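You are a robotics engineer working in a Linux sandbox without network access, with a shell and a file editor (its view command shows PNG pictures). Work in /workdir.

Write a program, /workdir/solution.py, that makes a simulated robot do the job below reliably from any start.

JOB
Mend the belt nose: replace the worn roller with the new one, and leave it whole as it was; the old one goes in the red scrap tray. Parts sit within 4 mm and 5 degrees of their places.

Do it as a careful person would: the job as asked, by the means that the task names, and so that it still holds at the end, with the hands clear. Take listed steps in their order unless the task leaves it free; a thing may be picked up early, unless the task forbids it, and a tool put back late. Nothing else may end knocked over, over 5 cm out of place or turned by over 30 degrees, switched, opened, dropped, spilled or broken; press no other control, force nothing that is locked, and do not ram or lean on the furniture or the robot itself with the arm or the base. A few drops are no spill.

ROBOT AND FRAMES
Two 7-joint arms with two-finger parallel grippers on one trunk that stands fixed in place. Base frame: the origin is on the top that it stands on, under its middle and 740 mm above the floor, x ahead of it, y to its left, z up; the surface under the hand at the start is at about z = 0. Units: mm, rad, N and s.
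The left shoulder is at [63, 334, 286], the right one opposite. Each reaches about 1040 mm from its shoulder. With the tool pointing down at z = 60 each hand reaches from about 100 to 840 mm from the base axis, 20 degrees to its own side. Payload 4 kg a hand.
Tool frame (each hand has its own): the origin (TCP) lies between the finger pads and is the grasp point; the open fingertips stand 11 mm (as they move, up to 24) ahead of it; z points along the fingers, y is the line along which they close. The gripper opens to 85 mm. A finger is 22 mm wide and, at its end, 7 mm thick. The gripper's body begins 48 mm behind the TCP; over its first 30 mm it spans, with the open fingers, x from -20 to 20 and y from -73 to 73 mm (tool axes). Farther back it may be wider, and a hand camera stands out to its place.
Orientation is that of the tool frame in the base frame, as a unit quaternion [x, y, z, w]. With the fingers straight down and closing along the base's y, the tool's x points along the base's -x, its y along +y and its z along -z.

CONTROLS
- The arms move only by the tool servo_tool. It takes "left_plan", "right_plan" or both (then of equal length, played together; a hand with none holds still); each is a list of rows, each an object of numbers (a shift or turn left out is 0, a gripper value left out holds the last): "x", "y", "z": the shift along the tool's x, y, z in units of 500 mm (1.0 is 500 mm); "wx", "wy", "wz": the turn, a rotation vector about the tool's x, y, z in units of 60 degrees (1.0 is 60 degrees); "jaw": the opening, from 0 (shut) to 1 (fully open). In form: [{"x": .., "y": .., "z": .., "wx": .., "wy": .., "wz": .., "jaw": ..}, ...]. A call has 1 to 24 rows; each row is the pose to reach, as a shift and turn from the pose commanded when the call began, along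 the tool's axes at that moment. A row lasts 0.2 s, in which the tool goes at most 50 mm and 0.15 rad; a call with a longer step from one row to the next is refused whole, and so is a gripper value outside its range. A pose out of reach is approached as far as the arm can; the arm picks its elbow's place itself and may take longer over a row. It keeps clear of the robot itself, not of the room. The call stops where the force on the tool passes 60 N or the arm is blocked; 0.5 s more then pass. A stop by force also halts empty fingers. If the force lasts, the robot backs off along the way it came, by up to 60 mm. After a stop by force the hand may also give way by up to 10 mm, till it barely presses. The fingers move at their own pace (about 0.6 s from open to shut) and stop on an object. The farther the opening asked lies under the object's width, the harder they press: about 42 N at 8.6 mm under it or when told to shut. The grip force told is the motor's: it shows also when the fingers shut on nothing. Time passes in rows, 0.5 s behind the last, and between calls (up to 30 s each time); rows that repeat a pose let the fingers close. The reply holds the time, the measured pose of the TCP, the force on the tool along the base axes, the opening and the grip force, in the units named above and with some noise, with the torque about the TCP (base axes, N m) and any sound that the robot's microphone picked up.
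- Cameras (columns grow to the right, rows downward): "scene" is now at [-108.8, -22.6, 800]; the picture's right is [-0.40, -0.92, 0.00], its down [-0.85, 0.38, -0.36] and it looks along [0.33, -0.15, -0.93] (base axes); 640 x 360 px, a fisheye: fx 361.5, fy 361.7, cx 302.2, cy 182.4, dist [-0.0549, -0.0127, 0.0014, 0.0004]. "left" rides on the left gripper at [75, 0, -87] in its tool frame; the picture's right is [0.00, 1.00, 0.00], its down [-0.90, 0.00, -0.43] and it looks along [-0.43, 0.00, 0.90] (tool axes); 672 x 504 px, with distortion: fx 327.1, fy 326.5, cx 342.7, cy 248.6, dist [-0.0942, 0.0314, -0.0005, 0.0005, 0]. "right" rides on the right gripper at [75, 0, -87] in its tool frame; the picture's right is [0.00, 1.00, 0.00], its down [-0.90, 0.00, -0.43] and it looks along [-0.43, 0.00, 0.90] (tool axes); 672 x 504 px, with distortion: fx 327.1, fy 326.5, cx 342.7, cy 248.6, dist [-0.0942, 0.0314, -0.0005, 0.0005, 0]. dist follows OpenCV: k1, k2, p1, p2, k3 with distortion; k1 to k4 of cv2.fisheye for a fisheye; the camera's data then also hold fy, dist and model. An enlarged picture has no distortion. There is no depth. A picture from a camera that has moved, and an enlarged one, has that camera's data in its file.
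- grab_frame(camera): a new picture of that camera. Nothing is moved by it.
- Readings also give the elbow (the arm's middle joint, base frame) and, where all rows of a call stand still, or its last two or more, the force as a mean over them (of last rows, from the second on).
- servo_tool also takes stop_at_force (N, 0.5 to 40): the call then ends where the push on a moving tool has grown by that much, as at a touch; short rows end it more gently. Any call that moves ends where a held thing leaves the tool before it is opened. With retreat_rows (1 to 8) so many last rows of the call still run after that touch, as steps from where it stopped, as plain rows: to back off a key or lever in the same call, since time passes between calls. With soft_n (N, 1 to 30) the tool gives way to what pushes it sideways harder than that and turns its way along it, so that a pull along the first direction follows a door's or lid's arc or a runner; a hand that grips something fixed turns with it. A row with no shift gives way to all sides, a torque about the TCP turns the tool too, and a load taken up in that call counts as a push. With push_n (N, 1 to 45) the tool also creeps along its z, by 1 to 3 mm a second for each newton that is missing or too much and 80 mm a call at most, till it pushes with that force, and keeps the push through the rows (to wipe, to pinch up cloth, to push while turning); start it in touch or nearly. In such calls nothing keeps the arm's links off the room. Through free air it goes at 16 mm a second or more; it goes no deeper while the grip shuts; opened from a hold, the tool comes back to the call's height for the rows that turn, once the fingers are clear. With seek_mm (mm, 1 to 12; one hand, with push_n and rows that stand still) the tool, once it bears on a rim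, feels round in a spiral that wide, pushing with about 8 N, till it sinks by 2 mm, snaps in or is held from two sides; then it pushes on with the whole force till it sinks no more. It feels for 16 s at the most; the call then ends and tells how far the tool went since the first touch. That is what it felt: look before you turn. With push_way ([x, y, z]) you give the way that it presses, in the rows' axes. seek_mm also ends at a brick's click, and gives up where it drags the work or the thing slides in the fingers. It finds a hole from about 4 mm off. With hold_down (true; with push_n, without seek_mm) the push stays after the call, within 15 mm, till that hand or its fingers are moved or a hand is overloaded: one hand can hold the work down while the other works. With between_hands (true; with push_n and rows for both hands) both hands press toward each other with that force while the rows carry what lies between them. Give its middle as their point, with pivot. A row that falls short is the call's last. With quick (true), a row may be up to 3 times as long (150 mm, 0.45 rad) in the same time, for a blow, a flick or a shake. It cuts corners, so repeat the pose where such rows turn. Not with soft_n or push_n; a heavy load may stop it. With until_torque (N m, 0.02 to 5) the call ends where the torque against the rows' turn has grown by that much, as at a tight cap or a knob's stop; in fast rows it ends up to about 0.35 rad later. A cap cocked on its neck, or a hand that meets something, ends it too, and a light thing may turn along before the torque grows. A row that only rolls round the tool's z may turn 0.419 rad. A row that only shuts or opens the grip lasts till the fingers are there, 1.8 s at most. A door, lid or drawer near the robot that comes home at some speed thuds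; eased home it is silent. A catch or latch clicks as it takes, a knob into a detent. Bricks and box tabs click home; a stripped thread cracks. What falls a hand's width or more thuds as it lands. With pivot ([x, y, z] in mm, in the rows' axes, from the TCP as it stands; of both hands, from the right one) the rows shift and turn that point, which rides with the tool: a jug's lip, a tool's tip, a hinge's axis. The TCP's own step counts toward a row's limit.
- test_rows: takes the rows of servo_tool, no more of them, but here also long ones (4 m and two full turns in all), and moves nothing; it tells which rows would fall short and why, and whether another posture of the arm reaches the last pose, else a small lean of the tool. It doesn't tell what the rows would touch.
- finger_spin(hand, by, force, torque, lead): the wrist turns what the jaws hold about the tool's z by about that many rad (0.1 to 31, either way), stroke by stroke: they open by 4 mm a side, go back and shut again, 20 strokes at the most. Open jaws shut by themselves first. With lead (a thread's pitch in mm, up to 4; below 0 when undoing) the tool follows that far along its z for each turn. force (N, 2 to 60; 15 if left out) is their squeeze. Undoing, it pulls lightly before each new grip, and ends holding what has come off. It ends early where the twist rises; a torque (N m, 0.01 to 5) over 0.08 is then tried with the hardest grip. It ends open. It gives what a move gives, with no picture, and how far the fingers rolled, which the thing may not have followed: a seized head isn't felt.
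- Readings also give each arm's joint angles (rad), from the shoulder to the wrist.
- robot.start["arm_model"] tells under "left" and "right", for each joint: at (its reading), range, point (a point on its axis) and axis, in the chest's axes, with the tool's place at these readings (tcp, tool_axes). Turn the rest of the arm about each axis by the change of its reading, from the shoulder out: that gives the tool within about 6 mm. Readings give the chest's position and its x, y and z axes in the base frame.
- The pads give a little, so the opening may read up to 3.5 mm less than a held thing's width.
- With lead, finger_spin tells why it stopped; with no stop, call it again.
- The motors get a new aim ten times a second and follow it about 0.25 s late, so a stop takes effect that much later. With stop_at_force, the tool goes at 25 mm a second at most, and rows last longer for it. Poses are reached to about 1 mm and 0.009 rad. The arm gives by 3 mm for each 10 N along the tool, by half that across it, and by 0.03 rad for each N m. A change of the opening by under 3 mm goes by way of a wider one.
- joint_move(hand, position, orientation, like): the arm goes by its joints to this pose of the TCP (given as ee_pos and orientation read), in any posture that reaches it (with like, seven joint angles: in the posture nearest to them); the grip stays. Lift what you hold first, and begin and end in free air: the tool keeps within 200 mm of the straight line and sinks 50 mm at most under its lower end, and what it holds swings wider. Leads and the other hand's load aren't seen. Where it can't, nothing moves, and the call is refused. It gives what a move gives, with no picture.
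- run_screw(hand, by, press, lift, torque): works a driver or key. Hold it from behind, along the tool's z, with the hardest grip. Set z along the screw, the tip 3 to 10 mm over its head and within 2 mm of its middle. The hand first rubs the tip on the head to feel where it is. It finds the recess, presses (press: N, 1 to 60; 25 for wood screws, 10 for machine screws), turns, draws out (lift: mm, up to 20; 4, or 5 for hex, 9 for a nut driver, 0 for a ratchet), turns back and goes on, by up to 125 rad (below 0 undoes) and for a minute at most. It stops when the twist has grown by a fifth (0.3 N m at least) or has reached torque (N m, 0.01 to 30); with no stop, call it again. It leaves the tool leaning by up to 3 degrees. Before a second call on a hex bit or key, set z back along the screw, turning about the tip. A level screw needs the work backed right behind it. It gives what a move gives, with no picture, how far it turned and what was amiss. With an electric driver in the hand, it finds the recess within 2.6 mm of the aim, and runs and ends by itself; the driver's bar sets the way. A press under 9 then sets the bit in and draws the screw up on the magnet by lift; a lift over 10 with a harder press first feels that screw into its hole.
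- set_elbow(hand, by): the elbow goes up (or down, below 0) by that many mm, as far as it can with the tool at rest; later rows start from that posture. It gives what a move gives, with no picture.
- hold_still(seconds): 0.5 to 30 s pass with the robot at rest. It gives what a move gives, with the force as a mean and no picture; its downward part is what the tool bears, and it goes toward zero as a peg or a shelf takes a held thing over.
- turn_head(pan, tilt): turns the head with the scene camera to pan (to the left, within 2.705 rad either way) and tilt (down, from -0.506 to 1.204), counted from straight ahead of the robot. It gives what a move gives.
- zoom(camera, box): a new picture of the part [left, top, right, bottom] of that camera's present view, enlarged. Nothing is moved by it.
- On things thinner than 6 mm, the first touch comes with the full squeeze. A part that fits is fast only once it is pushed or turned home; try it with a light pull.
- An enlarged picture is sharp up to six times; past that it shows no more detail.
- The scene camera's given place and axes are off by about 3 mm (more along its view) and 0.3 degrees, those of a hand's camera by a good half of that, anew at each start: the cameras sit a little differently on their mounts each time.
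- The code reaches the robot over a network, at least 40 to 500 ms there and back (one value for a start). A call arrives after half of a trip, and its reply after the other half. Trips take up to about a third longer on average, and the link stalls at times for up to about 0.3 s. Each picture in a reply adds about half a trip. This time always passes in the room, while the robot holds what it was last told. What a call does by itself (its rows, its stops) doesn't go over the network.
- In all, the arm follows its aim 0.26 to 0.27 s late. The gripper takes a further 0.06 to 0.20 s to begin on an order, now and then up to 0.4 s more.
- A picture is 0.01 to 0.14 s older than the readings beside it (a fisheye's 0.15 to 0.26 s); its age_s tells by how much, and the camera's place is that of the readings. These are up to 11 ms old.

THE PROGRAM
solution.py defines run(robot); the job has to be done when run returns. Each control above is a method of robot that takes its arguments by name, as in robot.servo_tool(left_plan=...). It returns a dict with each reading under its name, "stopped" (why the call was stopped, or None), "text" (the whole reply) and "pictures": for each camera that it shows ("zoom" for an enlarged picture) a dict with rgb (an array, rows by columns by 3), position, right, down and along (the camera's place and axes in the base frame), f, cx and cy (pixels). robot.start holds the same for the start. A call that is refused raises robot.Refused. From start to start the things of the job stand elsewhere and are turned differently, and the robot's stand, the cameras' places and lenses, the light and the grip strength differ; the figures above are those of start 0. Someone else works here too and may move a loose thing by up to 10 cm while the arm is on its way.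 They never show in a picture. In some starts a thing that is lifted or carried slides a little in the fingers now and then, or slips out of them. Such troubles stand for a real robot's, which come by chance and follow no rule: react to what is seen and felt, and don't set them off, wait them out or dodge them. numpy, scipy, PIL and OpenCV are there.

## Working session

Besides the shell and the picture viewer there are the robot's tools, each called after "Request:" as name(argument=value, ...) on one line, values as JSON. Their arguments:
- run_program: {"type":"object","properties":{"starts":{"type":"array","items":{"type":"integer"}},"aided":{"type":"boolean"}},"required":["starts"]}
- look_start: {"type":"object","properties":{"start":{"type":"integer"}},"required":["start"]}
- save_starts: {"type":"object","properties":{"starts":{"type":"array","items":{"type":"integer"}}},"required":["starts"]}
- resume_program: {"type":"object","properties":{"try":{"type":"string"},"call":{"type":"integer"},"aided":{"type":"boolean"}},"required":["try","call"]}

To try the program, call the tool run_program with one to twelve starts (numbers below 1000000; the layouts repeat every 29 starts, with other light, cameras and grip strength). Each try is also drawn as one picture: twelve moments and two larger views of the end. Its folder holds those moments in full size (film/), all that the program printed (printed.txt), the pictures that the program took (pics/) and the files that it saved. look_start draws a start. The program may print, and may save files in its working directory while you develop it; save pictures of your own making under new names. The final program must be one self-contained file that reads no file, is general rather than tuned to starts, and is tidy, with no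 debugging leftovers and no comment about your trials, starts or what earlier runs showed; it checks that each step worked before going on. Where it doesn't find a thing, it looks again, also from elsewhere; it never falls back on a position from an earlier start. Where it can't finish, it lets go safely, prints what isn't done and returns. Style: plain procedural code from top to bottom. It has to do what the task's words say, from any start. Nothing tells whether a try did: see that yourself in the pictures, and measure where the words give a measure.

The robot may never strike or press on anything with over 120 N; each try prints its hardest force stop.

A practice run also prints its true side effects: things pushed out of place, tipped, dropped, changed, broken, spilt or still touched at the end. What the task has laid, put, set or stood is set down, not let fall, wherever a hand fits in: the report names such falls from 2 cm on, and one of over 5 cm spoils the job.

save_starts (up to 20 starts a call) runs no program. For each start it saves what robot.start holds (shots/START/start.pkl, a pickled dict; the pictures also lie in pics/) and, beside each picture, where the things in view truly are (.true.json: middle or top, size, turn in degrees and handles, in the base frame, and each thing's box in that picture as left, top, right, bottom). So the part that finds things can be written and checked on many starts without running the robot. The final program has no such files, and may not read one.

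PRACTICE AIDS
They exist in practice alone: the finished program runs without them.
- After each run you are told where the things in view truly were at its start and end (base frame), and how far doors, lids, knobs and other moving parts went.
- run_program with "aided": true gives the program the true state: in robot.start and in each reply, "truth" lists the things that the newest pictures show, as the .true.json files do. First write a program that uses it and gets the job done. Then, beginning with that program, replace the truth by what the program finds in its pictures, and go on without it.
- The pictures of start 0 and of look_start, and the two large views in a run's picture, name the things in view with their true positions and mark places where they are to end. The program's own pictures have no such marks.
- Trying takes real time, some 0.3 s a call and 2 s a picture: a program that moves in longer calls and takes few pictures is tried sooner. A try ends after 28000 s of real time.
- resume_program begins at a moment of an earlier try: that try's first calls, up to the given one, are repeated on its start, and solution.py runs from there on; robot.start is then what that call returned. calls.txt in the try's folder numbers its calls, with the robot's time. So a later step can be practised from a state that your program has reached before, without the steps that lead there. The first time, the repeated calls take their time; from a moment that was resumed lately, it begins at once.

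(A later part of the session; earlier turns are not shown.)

View /tmp/m1.png

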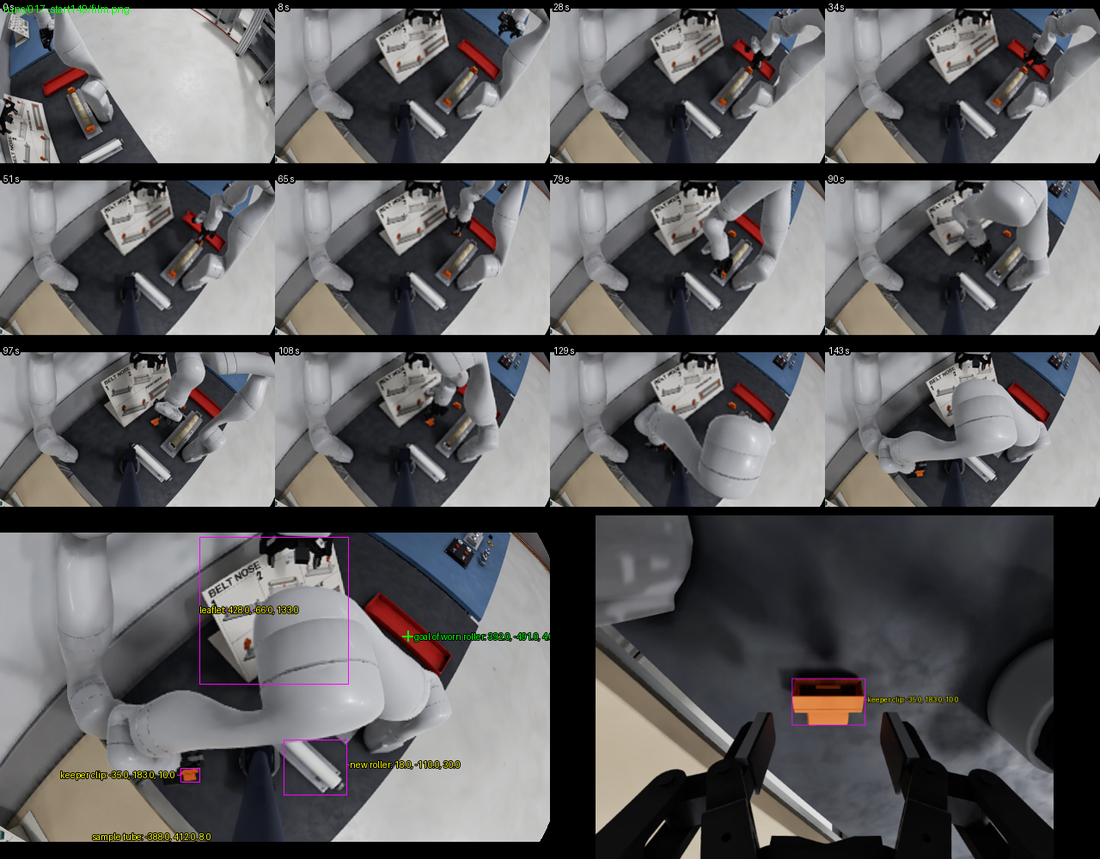

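```bash
cd /workdir; ls; wc -l dev/*.py; cat build.sh; cat dev/a_head.py dev/b_plan.py
```

```text
__pycache__
bak
build.sh
dev
ev.sh
lg.sh
mont.py
pics
runs
shots
show.sh
solution.py
start0
sum.sh
   94 dev/a_head.py
  198 dev/b_plan.py
   77 dev/c_move.py
  408 dev/d_see.py
   51 dev/dbg.py
   18 dev/e1.py
   30 dev/e2.py
   63 dev/e3.py
   12 dev/e4.py
  151 dev/e_grip.py
    5 dev/ed.py
  362 dev/f_job.py
   28 dev/kin.py
   61 dev/lib0.py
   36 dev/off.py
    6 dev/offj.py
   21 dev/pic.py
   11 dev/refit.py
   13 dev/show.py
   19 dev/t_drop.py
  100 dev/t_job.py
   32 dev/tfit.py
   17 dev/tsurvey.py
 1813 total
#!/bin/bash
# ./build.sh          -> debug build;  ./build.sh final -> without the debug lines;  ./build.sh FILE -> debug build plus FILE
cd /workdir
if [ "$1" = final ]; then
  cat dev/a_head.py dev/b_plan.py dev/c_move.py dev/d_see.py dev/e_grip.py dev/f_job.py | grep -vE '^\s*(dbg|log|keep|track)\(' > solution.py
else
  cat dev/a_head.py dev/dbg.py dev/b_plan.py dev/c_move.py dev/d_see.py dev/e_grip.py dev/f_job.py ${1:+dev/$1} > solution.py
fi
python3 -m py_compile solution.py
"""Mend the belt nose: clips off, worn roller into the scrap tray, new roller in, clips on.

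The arm that stands next to the nose does all the work, leaning its hand where the
work lies too close to its shoulder. Poses are 4x4 matrices in the base frame, in mm.
"""
from contextlib import suppress
from functools import partial
from itertools import chain, product
from types import SimpleNamespace

import cv2
import numpy as np
from scipy.ndimage import gaussian_filter1d, maximum_filter1d
from scipy.optimize import differential_evolution, least_squares
from scipy.spatial import ConvexHull
from scipy.spatial.transform import Rotation

# Parts. A roller's frame has x along its axis; a clip's frame lies in the middle of its
# mouth, with x along its long side; the nose's frame lies on the table, x along the roller.
RADIUS, BODY, TIP, BEARING = 18.0, 118.0, 134.0, 13.0
AXLE_Z, CRADLE_Z = 40.0, 30.0
POST_X, CLIP_Z = 132.25, 54.0
CAP, TAB = (24.5, 10.5, 0.0, 14.0), (15.0, 7.0, 14.0, 34.0)   # half x, half y, foot, top
NOSE, CRADLE = (158.0, 46.0), (109.0, 35.0)                   # the plates' half sizes
TRAY, TRAY_FLOOR, TRAY_RIM = (165.0, 50.0), 4.0, 30.0
LEAFLET = (210.0, 96.0, 265.0)                                # half width, half depth, ridge

UP = np.array([0.0, 0.0, 1.0])
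FINGERS_DOWN = np.diag([1.0, -1.0, -1.0, 1.0])
HALF_TURN = np.diag([-1.0, -1.0, 1.0, 1.0])
ROLLERS = WORN, NEW = "worn roller", "new roller"
CLIPS = "far clip", "near clip"

job = SimpleNamespace()   # the robot, its newest readings and what is known of the things


class GiveUp(Exception):
    """The job can't be taken any further."""


class Lost(Exception):
    """The part has left the fingers."""


# ---------------------------------------------------------------- poses

def shift(x=0.0, y=0.0, z=0.0):
    pose = np.eye(4)
    pose[:3, 3] = x, y, z
    return pose


def turn(x=0.0, y=0.0, z=0.0):
    pose = np.eye(4)
    pose[:3, :3] = Rotation.from_rotvec([x, y, z]).as_matrix()
    return pose


def placed(x, y, z, yaw):
    return shift(x, y, z) @ turn(z=yaw)


def yaw_of(pose):
    return np.arctan2(pose[1, 0], pose[0, 0])


def wrap(angle, period=2 * np.pi):
    return (angle + period / 2) % period - period / 2


def apply(pose, points):
    return np.asarray(points, float) @ pose[:3, :3].T + pose[:3, 3]


def gap(a, b):
    """Distance and angle between two poses."""
    return (np.linalg.norm(a[:3, 3] - b[:3, 3]),
            Rotation.from_matrix(a[:3, :3].T @ b[:3, :3]).magnitude())


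POSTS = {name: placed(x, 0, CLIP_Z, np.pi / 2) for name, x in zip(CLIPS, (POST_X, -POST_X))}
ON_ITS_SIDE = shift(z=13.0) @ turn(x=np.radians(101))   # a clip, on the edges of its cap and its tab
STEADY = np.array([UP, ON_ITS_SIDE[2, :3], (0.9, 0, -0.43), -UP])   # which way is up for a clip at rest


def straight(a, b, step=40.0, swing=0.12):
    """Poses from a (left out) to b on a straight line."""
    distance, angle = gap(a, b)
    count = max(1, int(np.ceil(max(distance / step, angle / swing))))
    spin = Rotation.from_matrix(a[:3, :3].T @ b[:3, :3]).as_rotvec()
    return [shift(*(b[:3, 3] - a[:3, 3]) * k) @ a @ turn(*spin * k)
            for k in np.arange(1, count + 1) / count]


# ---------------------------------------------------------------- reach and clearance

def read_build():
    """The arms' shoulders and link lengths, and where the hand cameras ride."""
    start = job.robot.start
    chest, axes = np.array(start["chest position"]), np.array(start["chest axes"])
    job.shoulders, job.roll_signs = {}, {}
    for hand, model in start["arm_model"].items():
        joints = chest + np.array([*model["point"], model["tcp"]]) @ axes
        job.shoulders[hand] = np.append(joints[0, :2], joints[1, 2])
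        job.links = np.linalg.norm(np.diff(joints[1::2], axis=0), axis=1)
        job.roll_signs[hand] = np.sign(np.dot(model["axis"][6], model["tool_axes"][2]))


def choose_arm():
    """Take the arm whose shoulder is nearest to the nose; the other one stays as it is."""
    nose = job.places["nose"][:3, 3]
    job.hand, idle = sorted(job.shoulders, key=lambda hand: np.linalg.norm(job.shoulders[hand] - nose))
    job.shoulder, job.home = job.shoulders[job.hand], tool()
    job.idle_joints = np.array([job.shoulders[idle] * [1, 1, 0], job.shoulders[idle], job.reading[idle + "_elbow"],
                                apply(tool(idle), [0, 0, -job.links[2]]), tool(idle)[:3, 3]])


def posture(poses):
    """Wrist, elbow, wrist distance and the three wrist angles, with the elbow on top."""
    upper, fore, hand = job.links
    wrist = poses[:, :3, 3] - hand * poses[:, :3, 2]
    line = wrist - job.shoulder
    span = np.linalg.norm(line, axis=1)
    out = line * [1, 1, 0] / np.linalg.norm(line[:, :2], axis=1)[:, None]
    rise = np.arcsin(line[:, 2] / span) + np.arccos(
        np.clip((upper ** 2 + span ** 2 - fore ** 2) / (2 * upper * span), -1, 1))
    elbow = job.shoulder + upper * (np.cos(rise)[:, None] * out + np.sin(rise)[:, None] * UP)
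    along = (wrist - elbow) / np.linalg.norm(wrist - elbow, axis=1)[:, None]
    across = np.cross(out, UP)
    seen = np.stack([np.cross(across, along), across, along], axis=1) @ poses[:, :3, :3]
    angles = (np.arctan2(-seen[:, 1, 2], -seen[:, 0, 2]), np.arccos(np.clip(seen[:, 2, 2], -1, 1)),
              np.arctan2(-seen[:, 2, 1], seen[:, 2, 0]))
    return wrist, elbow, span, angles


def fingertip(opening):
    """How far the fingertips stand ahead of the TCP."""
    return 24.2 - 57 + np.sqrt(57 ** 2 - (opening / 2 - 5) ** 2)


def hand_balls(opening):
    """The hand as balls (x, y, z, radius) in the tool frame."""
    pad, tip = opening / 2, fingertip(opening)
    pairs = [(8, pad + 4, tip - 3, 3.5), (-8, pad + 4, tip - 3, 3.5), (0, pad + 7, tip - 22, 11),
             (0, pad + 19, tip - 50, 15), (0, 50, -68, 22), (88, 14, -88, 10), (62, 14, -100, 12),
             (90, 12, -108, 14), (62, 28, -158, 26)]
    middle = [(0, 0, -72, 24), (0, 0, -115, 42), (0, 0, -170, 46), (0, 0, -235, 46),
              (0, 0, -305, 52), (-52, 0, -105, 28)]
    return np.array(pairs + [(x, -y, z, r) for x, y, z, r in pairs] + middle, float)


def carried(pose, balls):
    return np.column_stack([apply(pose, balls[:, :3]), balls[:, 3]])


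def moving_balls(jaw=0.0):
    """The hand and what it holds, with some room for sliding, as balls in the tool frame."""
    balls = hand_balls(max(jaw, opening()))
    if not job.held:
        return balls
    part = ([(x, 0, 0, RADIUS + 8) for x in np.linspace(10 - TIP, TIP - 10, 11)] if job.held in ROLLERS
            else [(x, 0, 10, 16) for x in (-15, 0, 15)] + [(0, 0, 22, 16)])
    return np.vstack([balls, carried(np.linalg.inv(job.grip), np.array(part))])


def robot_balls():
    """Both arms and hands, as they stand now, as balls in the base frame."""
    balls = []
    for hand, shoulder in job.shoulders.items():
        joints = np.array([shoulder * [1, 1, 0], shoulder, job.reading[hand + "_elbow"],
                           apply(tool(hand), [0, 0, -job.links[2]])])
        balls += [[*point, 48] for a, b in zip(joints, joints[1:]) for point in np.linspace(a, b, 12)]
        balls += list(carried(tool(hand), hand_balls(job.reading[hand + "_gripper_width"])))
    return np.array(balls)


def rod(a, b, radius):
    """A solid is a box (pose, half sizes) rounded off by a radius."""
    a, b = np.asarray(a, float), np.asarray(b, float)
    spin = Rotation.align_vectors([b - a], [UP])[0].as_rotvec()
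    return shift(*(a + b) / 2) @ turn(*spin), (0, 0, np.linalg.norm(b - a) / 2), radius


def bulk(name):
    """A thing as solids in its own frame, grown by the room it should be given."""
    if name in ROLLERS:
        return [(shift(), (TIP - 14, 0, 0), RADIUS)]
    if name in CLIPS:
        return [(shift(z=TAB[3] / 2), (*CAP[:2], TAB[3] / 2), 4)]
    if name == "nose":
        return [(shift(), (*NOSE, 6), 0)] + [(shift(x, 0, 31), (8, 21, 31), 3) for x in (-POST_X, POST_X)]
    if name == "cradle":
        return [(shift(), (*CRADLE, 6), 0)] + [(shift(x), (7, 22, 23), 2) for x in (-75, 75)]
    if name == "tray":
        return ([(shift(), (*TRAY, TRAY_FLOOR), 0)]
                + [(shift(0, side * (TRAY[1] - 2)), (TRAY[0], 2, TRAY_RIM), 2) for side in (-1, 1)]
                + [(shift(side * (TRAY[0] - 2)), (2, TRAY[1], TRAY_RIM), 2) for side in (-1, 1)])
    width, depth, height = LEAFLET
    return [(shift(0, side * depth / 2, height / 2) @ turn(x=side * np.arctan2(depth, height)),
             (width, 0, np.hypot(depth, height) / 2), 18) for side in (-1, 1)]


def solids(without=None):
    """What the arm must keep clear of: the trunk, the other arm and the things on the table."""
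    trunk = [rod((0, 0, 0), (0, 0, 35), 56), (shift(-18, 0, 95), (92, 30, 13), 8),
             rod((-8, 0, 100), (-160, 0, 750), 32)]
    return (trunk + [rod(a, b, 75) for a, b in zip(job.idle_joints, job.idle_joints[1:])]
            + [(pose @ local, half, radius) for name, pose in job.places.items() if name not in (without, job.held)
               for local, half, radius in bulk(name)])


def distance_to(solid, points):
    pose, half, radius = solid
    outside = np.abs((points - pose[:3, 3]) @ pose[:3, :3]) - half
    return (np.linalg.norm(np.maximum(outside, 0), axis=-1)
            + np.minimum(outside.max(axis=-1), 0) - radius)


def strain(poses, balls, without=None):
    """For each pose: 0 if it is easy and clear, about 1 if tight, large if it can't be taken."""
    def over(value, scale):
        return (np.maximum(value, 0) / scale) ** 2

    poses = np.asarray(poses)
    wrist, elbow, span, (swivel, bend, roll) = posture(poses)
    cost = (over(264 - span, 9) + over(span - 700, 12) + over(0.32 - bend, 0.15) + over(bend - 1.8, 0.1)
            + over(np.abs(swivel) - 1.0, 0.5) + over(np.abs(roll) - 2.4, 0.2))
    points = np.einsum("nij,mj->nmi", poses[:, :3, :3], balls[:, :3]) + poses[:, None, :3, 3]
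    radii = balls[:, 3]
    cost += over(2 - (points[..., 2] - radii).min(axis=1), 1)
    column = rod(job.shoulder * [1, 1, 0], job.shoulder + 20 * UP, 54)
    cost += over(3 - (distance_to(column, points) - radii).min(axis=1), 4)
    forearm = np.stack([wrist + (elbow - wrist) * k for k in (0.25, 0.5, 0.75, 1.0)], axis=1)
    points, radii = np.concatenate([points, forearm], axis=1), np.append(radii, [50] * 4)
    for solid in solids(without):
        cost += over(3 - (distance_to(solid, points) - radii).min(axis=1), 2)
    return cost


def to_polar(pose, roll):
    """A pose as bearing, distance and height from the arm's foot, lean and wrist roll."""
    x, y = pose[:2, 3] - job.shoulder[:2]
    bearing = np.arctan2(y, x)
    local = turn(z=-bearing) @ pose
    axis = np.cross(-UP, local[:3, 2])
    lean = axis / max(np.linalg.norm(axis), 1e-9) * np.arccos(np.clip(-local[2, 2], -1, 1))
    twist = yaw_of(FINGERS_DOWN @ turn(*-lean) @ local)
    return np.array([bearing, np.hypot(x, y), pose[2, 3], lean[0], lean[1], roll + wrap(twist - roll)])


def from_polar(bearing, distance, height, lean_x, lean_y, twist):
    return (placed(*job.shoulder[:2], 0, bearing) @ shift(distance, 0, height)
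            @ turn(lean_x, lean_y) @ FINGERS_DOWN @ turn(z=twist))


def swing_round(a, b, bulge, step, swing):
    """Poses from a to b (both polar) round the arm's foot, never through the wrist's stop."""
    change = np.abs(b - a)
    length = np.linalg.norm([change[0] * (max(a[1], b[1]) + abs(bulge)), change[1] + 3 * abs(bulge), change[2]])
    angle = np.linalg.norm([b[0] - a[0] - b[5] + a[5], change[3], change[4]])
    count = max(1, int(np.ceil(max(length / step, angle / swing))))
    return [from_polar(*a + (b - a) * k + [0, bulge * np.sin(np.pi * k), 0, 0, 0, 0])
            for k in np.arange(1, count + 1) / count]


def route(goal, balls):
    """The lowest clear way from the present pose to a goal (up, round and down): its cost and poses."""
    here = tool()
    step, swing = (22.0, 0.08) if job.held else (35.0, 0.11)
    roll = job.roll_signs[job.hand] * job.reading[job.hand + "_joint angles"][6]
    goal_roll = posture(goal[None])[3][2][0]
    low = min(here[2, 3], goal[2, 3])
    asides = [(0, 0), (35, 0), (-35, 0), (0, 35), (0, -35)]
    best = None
    for rise, aside, bulge in product((0, 25, 50, 80, 120, 180, 260), asides, (0, -50, 50)):
        effort = rise / 100 + (0.2 if any(aside) else 0) + (0.2 if bulge else 0)
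        if best and effort >= best[0]:
            continue
        leave = shift(*aside, max(0, low + rise - here[2, 3])) @ here
        arrive = shift(z=max(0, low + rise - goal[2, 3])) @ goal
        way = (straight(here, leave, step, swing)
               + swing_round(to_polar(leave, roll), to_polar(arrive, goal_roll), bulge, step, swing)
               + straight(arrive, goal, step, swing))
        dense = [p for a, b in zip([here] + way, way) for p in straight(a, b, 15, 0.1)]
        costs = strain([here] + dense, balls)
        cost = effort + max(0, costs.max() - max(costs[0], costs[-1])) + min(costs.sum() / 20, 10)
        if best is None or cost < best[0]:
            best = cost, way
    dbg("route", round(best[0], 2), len(best[1]))
    return best
```

```bash
cd /workdir; cat dev/c_move.py dev/e_grip.py
```

```text
# ---------------------------------------------------------------- moving

def note(reply):
    job.reading = {**job.reading, **reply}
    track(reply)
    job.sounds += [line for line in reply["text"].splitlines() if line.startswith("heard")]
    return reply


def heard(sound):
    return any(sound in line for line in job.sounds)


def tool(hand=None):
    hand = hand or job.hand
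    pose = shift(*job.reading[hand + "_ee_pos"])
    pose[:3, :3] = Rotation.from_quat(job.reading[hand + "_orientation"]).as_matrix()
    return pose


def opening():
    return job.reading[job.hand + "_gripper_width"]


def holding():
    return abs(opening() - job.kind.width) < 4


def play(way, jaw=None, **options):
    """Run through the poses and come to rest. True if the robot stopped early."""
    origin, way, stopped = tool(), list(way) + [way[-1]] * 2, False
    while way and not stopped:
        poses, way, rows = way[:24], way[24:], []
        for pose in poses:
            local = np.linalg.inv(origin) @ pose
            spin = Rotation.from_matrix(local[:3, :3]).as_rotvec()
            values = np.append(local[:3, 3] / 500, spin / np.radians(60)).tolist()
            rows.append(dict(zip(("x", "y", "z", "wx", "wy", "wz"), values)))
            if jaw is not None:
                rows[-1]["jaw"] = jaw / 85
        stopped = bool(note(job.robot.servo_tool(**{job.hand + "_plan": rows}, **options))["stopped"])
        origin = poses[-1]
        log(origin, options)
    if stopped:
        note(job.robot.hold_still(seconds=0.5))
    if job.held and not holding():
        raise Lost
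    return stopped


def move(goal, step=20.0, **options):
    return play(straight(tool(), goal, step, step / 200), **options)


def feel_to(goal, force, step=4.0):
    """Creep to a pose. True if something was touched on the way."""
    return move(goal, step, stop_at_force=force)


def set_jaw(width):
    note(job.robot.servo_tool(**{job.hand + "_plan": [{"jaw": width / 85}]}))
    log(tool(), {"jaw": width})


def travel(goal, jaw=None):
    """Go to a pose by a clear way, setting the fingers' opening on the way."""
    for _ in range(3):
        cost, way = route(goal, moving_balls(jaw or 0))
        if cost > 50:
            break
        if play(way, jaw):
            move(shift(z=40) @ tool())
        elif gap(tool(), goal)[0] < 10:
            return
    raise GiveUp("there is no clear way for the hand")


# ---------------------------------------------------------------- choosing grips and spots

def family(width, gape, grips, extra=0.0, final=False):
    """Grips (the tool's pose in the part's frame) on one width, and what each is worth avoiding.

    Only a final grip may take a part to its goal; the others serve to get it out of a corner.
    """
    poses, costs = (np.array(column) for column in zip(*grips))
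    return SimpleNamespace(width=width, gape=gape, grips=poses, extra=costs + extra, final=final,
                           balls=np.vstack([hand_balls(gape), hand_balls(width)[hand_balls(width)[:, 2] > 10]]))


def drum_grips(places):
    return [(shift(x) @ FINGERS_DOWN @ turn(y=lean) @ shift(z=-depth), (lean / 0.6) ** 2 + (depth / 12) ** 2 + abs(x) / 5)
            for lean in np.radians(np.arange(-36, 37, 4)) for depth in (3, 7, 11, 15, 18) for x in places]


def tab_grips(yaw, width, depths):
    """Grips on a clip's tab, with the fingertips just clear of its cap."""
    return [(turn(z=yaw + flip) @ shift(depth * np.sin(lean), 0, TAB[2] + 2.5 + 11 * abs(np.sin(lean)))
             @ FINGERS_DOWN @ turn(y=lean) @ shift(z=-fingertip(width)), abs(lean) + (5 - depth) / 8)
            for lean in np.radians(np.arange(-88, 89, 4)) for depth in depths for flip in (0, np.pi)]


def body_grips(middle, width):
    """Grips from all sides on a clip's whole width along the y of a frame in its middle."""
    return [(middle @ flip @ turn(y=lean) @ shift(z=depth - fingertip(width)), (5 - depth) / 5)
            for lean in np.radians(np.arange(0, 360, 6)) for depth in (-3, 1, 5) for flip in (np.eye(4), HALF_TURN)]


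def holds(name):
    """The families of grips on a part, the usual one first."""
    if name in ROLLERS:
        return [family(2 * RADIUS, 54, drum_grips((0, -20, 20)), final=True),
                family(2 * RADIUS, 45, drum_grips((0, -20, 20)), 2, final=True),
                family(2 * RADIUS, 45, drum_grips((-70, -45, 45, 70)))]
    return [family(2 * TAB[1], 36, tab_grips(0, 2 * TAB[1], [5]), final=True),
            family(2 * TAB[1], 23, tab_grips(0, 2 * TAB[1], [5]), 2, final=True),
            family(2 * TAB[0], 42, tab_grips(np.pi / 2, 2 * TAB[0], (5, 0, -5))),
            family(2 * CAP[0], 61, body_grips(placed(0, 0, CAP[3] / 2, np.pi / 2), 2 * CAP[0]), 1),
            family(2 * CAP[1], 33, body_grips(shift(z=CAP[3] / 2), 2 * CAP[1]), 1),
            family(TAB[3], 46, body_grips(shift(z=TAB[3] / 2) @ turn(x=np.pi / 2), TAB[3]), 2)]


def likenesses(name):
    """Turns that leave a part looking the same, and what each is worth avoiding."""
    if name in CLIPS:
        return [np.eye(4), HALF_TURN], [0, 3]
    return zip(*[(flip @ turn(x=roll), (roll / 0.5) ** 2)
                 for roll in np.radians(np.arange(-24, 25, 4)) for flip in (np.eye(4), HALF_TURN)])


def rests(name):
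    """The ways to set a part down on the table, and what each is worth avoiding."""
    if name in ROLLERS:
        return [(shift(z=RADIUS), 0)]
    return [(shift(), 0), (ON_ITS_SIDE, 9), (ON_ITS_SIDE @ HALF_TURN, 9)]


def reaches(name, pose, grips, balls):
    """For each grip and likeness: the part's pose, the cost of holding it there, the wrist's roll."""
    turns, extra = (np.array(column) for column in likenesses(name))
    tools = (pose @ turns @ np.array(grips)[:, None]).reshape(-1, 4, 4)
    cost = strain(tools, balls, name) + sum(8 * np.exp(-(np.abs(tools - other)[:, :3] @ [1, 1, 1, 0.01]).sum(axis=1))
                                            for other in job.balks)
    return pose @ turns, cost.reshape(len(grips), -1) + extra, posture(tools)[3][2].reshape(len(grips), -1)


def in_the_open(tools, balls):
    """The cost of these poses of the tool over a bare table."""
    lowest = (tools[:, 2, :3] @ balls[:, :3].T + tools[:, 2, 3:] - balls[:, 3]).min(axis=1)
    return np.maximum(2 - lowest, 0) ** 2 + (np.arccos(np.clip(-tools[:, 2, 2], -1, 1)) / 0.8) ** 4


def plan_grip(name, goal):
    """The best hold on a part, for taking it straight to its goal or else for setting it down somewhere better."""
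    options = []
    for kind in holds(name):
        poses, here, roll = reaches(name, job.places[name], kind.grips, kind.balls)
        here = here + kind.extra[:, None] + (roll / 6) ** 2
        onward = {False: 6 + np.min([in_the_open(rest @ kind.grips, kind.balls) + extra
                                     for rest, extra in rests(name)], axis=0)[:, None]}
        if kind.final:
            _, there, end_roll = reaches(name, goal, kind.grips, kind.balls)
            onward[True] = (there[:, None] + ((roll[:, :, None] - end_roll[:, None]) / 2.5) ** 2).min(axis=2)
        for direct, cost in onward.items():
            grip, likeness = np.unravel_index(np.argmin(here + cost), here.shape)
            options.append(SimpleNamespace(cost=(here + cost).min(), direct=direct, kind=kind,
                                           pose=poses[likeness], grip=kind.grips[grip]))
    best = min(options, key=lambda option: option.cost)
    dbg('grip', name, 'direct' if best.direct else 'DETOUR', best.kind.width, best.kind.gape, 'at', best.grip[:3, 3], 'dir', (best.grip[:3, 2] * 10).round(), 'lean', np.degrees(np.arccos(-(best.pose @ best.grip)[2, 2])).round(), 'all', np.array([o.cost for o in options]).clip(0, 99), best.cost.round(2))
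    if best.cost > 70:
        raise GiveUp(f"the hand can't get at the {name}")
    return best


def plan_release(goal):
    """The goal of the held part, turned the way that suits the grip."""
    poses, cost, roll = reaches(job.held, goal, [job.grip], job.kind.balls)
    return poses[np.argmin(cost + ((roll - posture(tool()[None])[3][2]) / 2.5) ** 2)]


def next_grip(rest, goal):
    """The grip that will take the held part on from a rest: to its goal, or onto its foot if it lies on its side."""
    if rest[2, 2] > 0.9:
        kind = holds(job.held)[0]
        onward = reaches(job.held, goal, kind.grips, kind.balls)[1].min(axis=1)
    else:
        kind = holds(job.held)[2]
        onward = in_the_open(kind.grips, kind.balls)
    return kind.grips[np.argmin(kind.extra + onward + in_the_open(rest @ kind.grips, kind.balls))], kind.balls


def bare_spots(taken):
    """Level poses for the held part on the bare table, away from the spots taken, and how near and roomy each is."""
    here, yaws = part()[:2, 3], np.radians(np.arange(0, 360, 20))
    grid = np.stack(np.meshgrid(*(at + np.arange(-600, 601, 10) for at in here), [0]), axis=-1)[:, :, 0]
    bare = sample(job.survey, "bare", project(job.survey, grid)) > 0.5
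    room = np.min([distance_to(solid, grid + 10 * UP) for solid in solids() + [(t, 0, 40) for t in taken]], axis=0)
    tight = (np.maximum(0, 65 - room) / 12) ** 2 + 100 * (cv2.distanceTransform(np.uint8(bare), cv2.DIST_L2, 3) < 4)
    along = np.linspace(-BODY, BODY, 7) / 10 if job.held in ROLLERS else [0]
    cost = np.array([np.max([np.roll(tight, (-round(k * np.sin(yaw)), -round(k * np.cos(yaw))), (0, 1)) for k in along], axis=0)
                     for yaw in yaws]) + np.linalg.norm(grid[..., :2] - here, axis=-1) / 100
    grid, cost = grid[14:-14:2, 14:-14:2], cost[:, 14:-14:2, 14:-14:2]
    best = np.unravel_index(np.argsort(cost, axis=None)[:7000], cost.shape)
    return np.array([placed(*grid[row, column], yaws[k]) for k, row, column in zip(*best)]), cost[best]


def parking(goal, taken):
    """A pose in which to set the held part down, so that it can be taken on from there to its goal."""
    spots, away = bare_spots(taken)
    options = [(50, None)]
    for rest, extra in rests(job.held):
        if extra + in_the_open((rest @ job.grip)[None], job.kind.balls)[0] > min(total for total, _ in options):
            continue
        poses, (grip, balls) = spots @ rest, next_grip(rest, goal)
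        twist = posture(poses @ job.grip)[3][2] - posture(tool()[None])[3][2]
        cost = extra + away + strain(poses @ job.grip, job.kind.balls) + strain(poses @ grip, balls) + (twist / 1.5) ** 2
        for _ in range(6):
            if cost.min() >= min(total for total, _ in options):
                break
            pose = poses[np.argmin(cost)]
            options.append((cost.min() + route(shift(z=45) @ pose @ job.grip, moving_balls())[0], pose))
            dbg("park", pose[:3, 3], np.degrees(yaw_of(pose)).round(), cost.min().round(2), options[-1][0].round(2))
            cost[np.linalg.norm(poses[:, :3, 3] - pose[:3, 3], axis=1) < 80] = np.inf
    spot = min(options, key=lambda option: option[0])[1]
    if spot is None:
        raise GiveUp(f"there is no room to set the {job.held} down")
    return spot
```

```bash
cd /workdir; cat dev/f_job.py
```

```text
# ---------------------------------------------------------------- finding things

# For each thing: how it looks from above, the least score, the height of its frame and what could be taken for it.
SIGNS = {"nose": (like_nose, 0.42, 0, ()),
         "leaflet": (like_leaflet, 0.42, 0, ()),
         "tray": (like_tray, 0.42, 0, ()),
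         "cradle": (like_cradle, 0.55, 0, ("nose", "tray", "leaflet", NEW)),
         WORN: (like_worn_roller, 0.35, RADIUS + 6, ("leaflet",)),
         NEW: (like_new_roller, 0.22, RADIUS + 6, ("leaflet",)),
         CLIPS[0]: (like_clip, 0.35, 0, ("leaflet", CLIPS[1])),
         CLIPS[1]: (like_clip, 0.35, 0, ("leaflet", CLIPS[0]))}
HEIGHTS = {"tray": [0], **dict.fromkeys(ROLLERS, (RADIUS, 24, CRADLE_Z, AXLE_Z)), **dict.fromkeys(CLIPS, (0, CLIP_Z))}

# How far a thing may be from where it is thought to be, in mm and degrees.
AT_REST = {"tray": (8, 5, 0, 0, 0, 2), **dict.fromkeys(ROLLERS, (5, 3, 1, 0, 0.2, 1.5)),
           **dict.fromkeys(CLIPS, (3, 3, 2, 0, 0, 4))}
ASKEW = {"tray": (12, 9, 0, 0, 0, 4), **dict.fromkeys(ROLLERS, (8, 5, 8, 0, 4, 3)),
         **dict.fromkeys(CLIPS, (2, 2, 2, 5, 4, 4))}
IN_SEAT = 0, 1.5, 4, 0, 1.5, 0.5


def spot(view, name, around=(200, 0), reach=700):
    """The rough poses that a thing may have in a picture, the likeliest first."""
    like, least, height, decoys = SIGNS[name]
    dbg("spot", name)
    poses = scan(blotted(view, decoys), like, around, reach, least, np.pi * (2 if name == "leaflet" else 1))
    return [pose @ shift(z=height) for pose in poses]


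def pictures(name, poses):
    """New pictures, from the head and from the hand, of a thing that has one of these poses."""
    corners = np.vstack([apply(pose, SHAPES[name].corners) for pose in poses])
    views = [close_up("scene", corners), close_up(job.hand, corners) if name in CLIPS else look(job.hand)]
    views = [view for view in views if view]
    for view in views:
        if job.held not in (None, name):
            view.robot = np.vstack([view.robot, carried(tool(), moving_balls())])
    return views


def identify(name, guesses):
    """A thing's exact pose near the guesses, however it lies, or None."""
    views = pictures(name, guesses)
    if name in CLIPS:
        views = [blotted(view, SIGNS[name][3]) for view in views]
        return recognise(views, name, tumbles(views, guesses[0]), ASKEW[name])
    pose = recognise(views, name, guesses, AT_REST[name])
    return recognise(views, name, guesses, ASKEW[name]) if pose is None else pose


def lookouts(point, distance):
    """Clear poses, well turned apart, in which the hand's camera faces a point."""
    poses = np.array([placed(*point, yaw) @ turn(y=lean) @ FINGERS_DOWN @ shift(z=-distance)
                      for yaw in np.radians(np.arange(0, 360, 15)) for lean in (0, -0.25, 0.25, -0.5, 0.5)])
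    roll = posture(poses)[3][2]
    cost = strain(poses, moving_balls()) + 5 * (1 + poses[:, 2, 2]) + (roll / 4) ** 2
    chosen = []
    for k in np.argsort(cost):
        if cost[k] < 4 and all(abs(roll[k] - roll[other]) > 1.4 for other in chosen):
            chosen.append(k)
    return poses[sorted(chosen, key=lambda k: roll[k])]


def views_round(point):
    """Pairs of pictures of the table round a point, with the arm in a new place for each."""
    for pose in [*lookouts([*point, 0], 240), *lookouts(job.places["nose"][:3, 3], 300), job.home]:
        if route(pose, moving_balls())[0] < 20:
            travel(pose)
            yield [look(job.hand), look("scene")]


def at_heights(view, pose, heights):
    """A pose found in a picture, slid along its line of sight to each of these heights."""
    ray = eye(view)[:3, 3] - pose[:3, 3]
    return [shift(*ray * (height - pose[2, 3]) / ray[2]) @ pose for height in heights]


def find(name, last, first=()):
    """Look for a thing, in given pictures first and then round its last pose and elsewhere, and note its place."""
    job.places.pop(name, None)
    for views in chain([first], views_round(last[:2, 3])):
        for view in views:
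            for rough in spot(view, name, *(() if view.camera == "scene" else (tool()[:2, 3], 300))):
                pose = identify(name, at_heights(view, rough, HEIGHTS[name]))
                if pose is not None:
                    job.places[name] = min(pose, pose @ HALF_TURN, key=lambda way: gap(way, last)[1])
                    return
    raise GiveUp(f"the {name} can't be found")


def check_place(name):
    """See whether a thing is still where it was, and find it if it isn't. True if it was."""
    last = job.places[name]
    guesses, spread = [last], ASKEW[name]
    if name in ROLLERS and np.linalg.norm(last[:3, 3] - seat()[:3, 3]) < 5:
        spread = IN_SEAT
    elif name in ROLLERS and abs(last[2, 0]) < 0.02:
        guesses, spread = [last, *at_heights(job.survey, last, (RADIUS, CRADLE_Z))], AT_REST[name]
    elif name not in ROLLERS and last[2, 2] > 0.99:
        guesses, spread = [placed(*last[:3, 3], yaw_of(last))], AT_REST[name]
    pose = recognise(pictures(name, guesses), name, guesses, spread)
    if pose is None:
        find(name, last)
    else:
        job.places[name] = pose
    return pose is not None


def find_nose():
    """Find the nose with the head's camera, its x pointing away from the arm that will work on it."""
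    for pan in (0.0, -0.6, 0.6):
        note(job.robot.turn_head(pan=pan, tilt=1.2))
        job.survey = look("scene")
        for nose in spot(job.survey, "nose"):
            job.places["nose"] = nose
            choose_arm()
            if np.dot(nose[:2, 0], nose[:2, 3] - job.shoulder[:2]) < 0:
                job.places["nose"] = nose @ HALF_TURN
            return
    raise GiveUp("the belt nose can't be found")


def sight_clip(camera, name, sightings):
    """Add a sighting of a seated clip and bring the nose and the cameras in line with it."""
    view = close_up(camera, apply(post(name), SHAPES[name].corners))
    pose = recognise([view], name, [post(name)], (5, 5, 2, 0, 0, 2))
    if pose is not None:
        sightings.append((view, name, np.linalg.inv(eye(view)) @ pose))
        calibrate(sightings)
    job.places.update({WORN: seat(), **{clip: post(clip) for clip in CLIPS}})


def survey():
    """Find all the things; then gauge the nose from close by, with the hand turned several ways."""
    find_nose()
    sightings = []
    for name in CLIPS:
        sight_clip("scene", name, sightings)
    for leaflet in spot(job.survey, "leaflet")[:1]:
        job.places["leaflet"] = leaflet
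    for name in ("tray", NEW):
        find(name, seat(), [job.survey])
    under = placed(*job.places[NEW][:2, 3], 0, yaw_of(job.places[NEW]))
    job.places["cradle"] = [*spot(job.survey, "cradle", under[:2, 3], 250), under][0]
    rough = job.places["nose"]
    for name in reversed(CLIPS):
        for pose in lookouts(post(name)[:3, 3] + 17 * UP, 75):
            travel(pose, holds(name)[0].gape)
            sight_clip(job.hand, name, sightings)
        if not any(view.camera == job.hand and seen == name for view, seen, _ in sightings):
            raise GiveUp(f"the {name} isn't on its post")
    for name in {"leaflet", "tray", "cradle", NEW} & set(job.places):
        job.places[name] = job.places["nose"] @ np.linalg.inv(rough) @ job.places[name]


# ---------------------------------------------------------------- handling parts

def post(name):
    return job.places["nose"] @ POSTS[name]


def seat():
    return job.places["nose"] @ shift(z=AXLE_Z)


def part():
    """The pose of the held part."""
    return tool() @ np.linalg.inv(job.grip)


def fetch(name, goal):
    """Grip a part and lift it out. True if this grip can take it to its goal."""
    job.balks = []
    for _ in range(7):
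        hold = plan_grip(name, goal)
        travel(hold.pose @ hold.grip @ shift(z=-45), hold.kind.gape)
        if not check_place(name):
            continue
        hold = plan_grip(name, goal)
        job.kind, target = hold.kind, hold.pose @ hold.grip
        if (np.array(gap(tool(), target @ shift(z=-45))) > (5, 0.15)).any() or abs(opening() - job.kind.gape) > 3:
            travel(target @ shift(z=-45), job.kind.gape)
        touched = feel_to(target, 5)
        if gap(tool(), target)[0] < 7:
            move(shift(z=3) @ tool() if touched else target)
            set_jaw(0)
            if holding():
                job.held, job.grip = name, hold.grip
                on_post = name in CLIPS and hold.pose[2, 3] > CLIP_Z - 5
                if not feel_to(shift(z=20 if on_post else 45) @ tool(), 25, 6):
                    job.balks = []
                    return hold.direct
                feel_to(target, 6)
        job.balks.append(target)
        release()
    raise GiveUp(f"the {name} can't be picked up")


def release():
    job.held = None
    set_jaw(job.kind.gape)
    move(tool() @ shift(z=-45))


def bring(goal, above):
    """Carry the held part over its goal and see how it lies in the fingers. Returns the goal as it will lie."""
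    goal = plan_release(goal)
    travel(shift(z=above) @ goal @ job.grip)
    across = np.abs(job.grip[:3, 1])
    spread = np.array((5, 0.5, 3, 0, 3.5, 0.3) if job.held in ROLLERS else (*3 - 2.5 * across, *0.3 + 4.7 * across))
    views = pictures(job.held, [part()])
    for scale in (1, 2.5):
        pose = recognise(views, job.held, [part()], scale * spread)
        if pose is not None:
            job.grip = np.linalg.inv(pose) @ tool()
            break
    return goal


def lower(goal, start, force, step=4.0):
    """Let the held part straight down on its goal till it bears. Returns how far above it stays."""
    feel_to(shift(z=start) @ goal @ job.grip, 6, 8)
    feel_to(shift(z=-7) @ goal @ job.grip, force, step)
    dbg("lowered", six(np.linalg.inv(goal) @ part()), job.sounds)
    return part()[2, 3] - goal[2, 3]


def transfer(name, goal, put=None):
    """Take a part and put it at its goal, or just set it aside.

    If the grip doesn't suit the goal, the part is set down somewhere better first;
    if it is lost on the way or doesn't end at its goal, it is picked up again.
    """
    for _ in range(8):
        try:
            if fetch(name, goal()) and put and put(name):
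                return
            if job.held:
                set_aside(name, goal())
                if not put:
                    return
        except Lost:
            dbg("LOST", name)
            last = part()
            release()
            find(name, last)
    raise GiveUp(f"the {name} can't be put in its place")


def leave(name, goal):
    """Let go of a part. Returns where it then lies, in the frame of its goal."""
    job.places[name] = goal
    release()
    check_place(name)
    return np.linalg.inv(goal) @ job.places[name]


def set_aside(name, goal):
    taken = []
    for _ in range(3):
        taken.append(parking(goal, taken))
        place = bring(taken[-1], 45)
        if lower(place, 12, 3, 3) < 8:
            leave(name, place)
            return
        move(shift(z=30) @ tool())
    raise GiveUp(f"there is no room to set the {name} down")


def tray_bed():
    return job.places["tray"] @ shift(z=TRAY_FLOOR + RADIUS)


def scrap_roller(name):
    for _ in range(4):
        bring(tray_bed(), 55)
        if not check_place("tray"):
            continue
        if lower(plan_release(tray_bed()), 35, 6) < 6:
            leave(name, tray_bed())
            check_place("tray")
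            ends = apply(np.linalg.inv(tray_bed()) @ job.places[name], [(-BODY, 0, 0), (BODY, 0, 0)])
            return (np.abs(ends) < (TRAY[0] - 10, TRAY[1] - 12, 12)).all()
        move(shift(z=30) @ tool())
    return False


def seat_roller(name):
    """If an end catches on a post, it is pushed up in the fingers: aim farther from that post."""
    nudge, slope = 0.0, None
    for _ in range(5):
        goal = bring(seat(), 55)
        if slope is not None:
            nudge -= 2.0 * np.sign((part()[2, 0] - slope) * np.dot(part()[:2, 0], seat()[:2, 0]))
        goal, slope = shift(*nudge * seat()[:3, 0]) @ goal, 0.0
        if lower(goal, 40, 10, 3) < 3:
            return (np.abs(leave(name, seat())[:3, 3]) < 5).all()
        move(shift(z=30) @ tool())
    return False


def snap_clip(name):
    for _ in range(3):
        goal = bring(post(name), 25)
        job.sounds.clear()
        height = lower(goal, 13, 16, 2)
        if not heard("snap"):
            play([tool()], push_n=22, seek_mm=4, push_way=(-UP @ tool()[:3, :3]).tolist())
            height = part()[2, 3] - goal[2, 3]
        if heard("snap") or height < 1.5:
            offset = leave(name, post(name))[:3, 3]
            return np.linalg.norm(offset) < (5 if heard("snap") else 2)
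        move(shift(z=20) @ tool())
    return False


def let_go():
    """Set down what is held, where it came from if the way there is clear."""
    with suppress(GiveUp, Lost, job.robot.Refused):
        bring(job.places[job.held], 45)
    with suppress(Lost, job.robot.Refused):
        feel_to(shift(z=-tool()[2, 3]) @ tool(), 6)
    release()


# ---------------------------------------------------------------- the job

def begin(robot):
    job.robot, job.reading, job.sounds = robot, robot.start, []
    job.hand = job.held = None
    job.places, job.cast, job.balks = {}, {}, []
    read_build()
    job.mounts = {camera: np.eye(4) for camera in robot.start["pictures"]}
    job.views = {camera: develop(camera, picture) for camera, picture in robot.start["pictures"].items()}
    job.seats = {hand: np.linalg.inv(tool(hand)) @ job.views[hand].pose for hand in job.shoulders}
    track(robot.start)


def run(robot):
    begin(robot)
    to_do = ["take the clips off", "put the worn roller in the tray", "fit the new roller", "put the clips back on"]
    try:
        survey()
        for name in CLIPS:
            transfer(name, partial(post, name))
        to_do.pop(0)
        transfer(WORN, tray_bed, scrap_roller)
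        to_do.pop(0)
        transfer(NEW, seat, seat_roller)
        to_do.pop(0)
        for name in reversed(CLIPS):
            transfer(name, partial(post, name), snap_clip)
        to_do.pop(0)
    except (GiveUp, robot.Refused) as reason:
        print(f"Stopped: {reason}. Not done: {'; '.join(to_do)}.")
        if job.held:
            let_go()
    if job.hand:
        with suppress(GiveUp, robot.Refused):
            travel(job.home)
    if not to_do:
        print("The belt nose is mended and the worn roller is in the scrap tray.")
```

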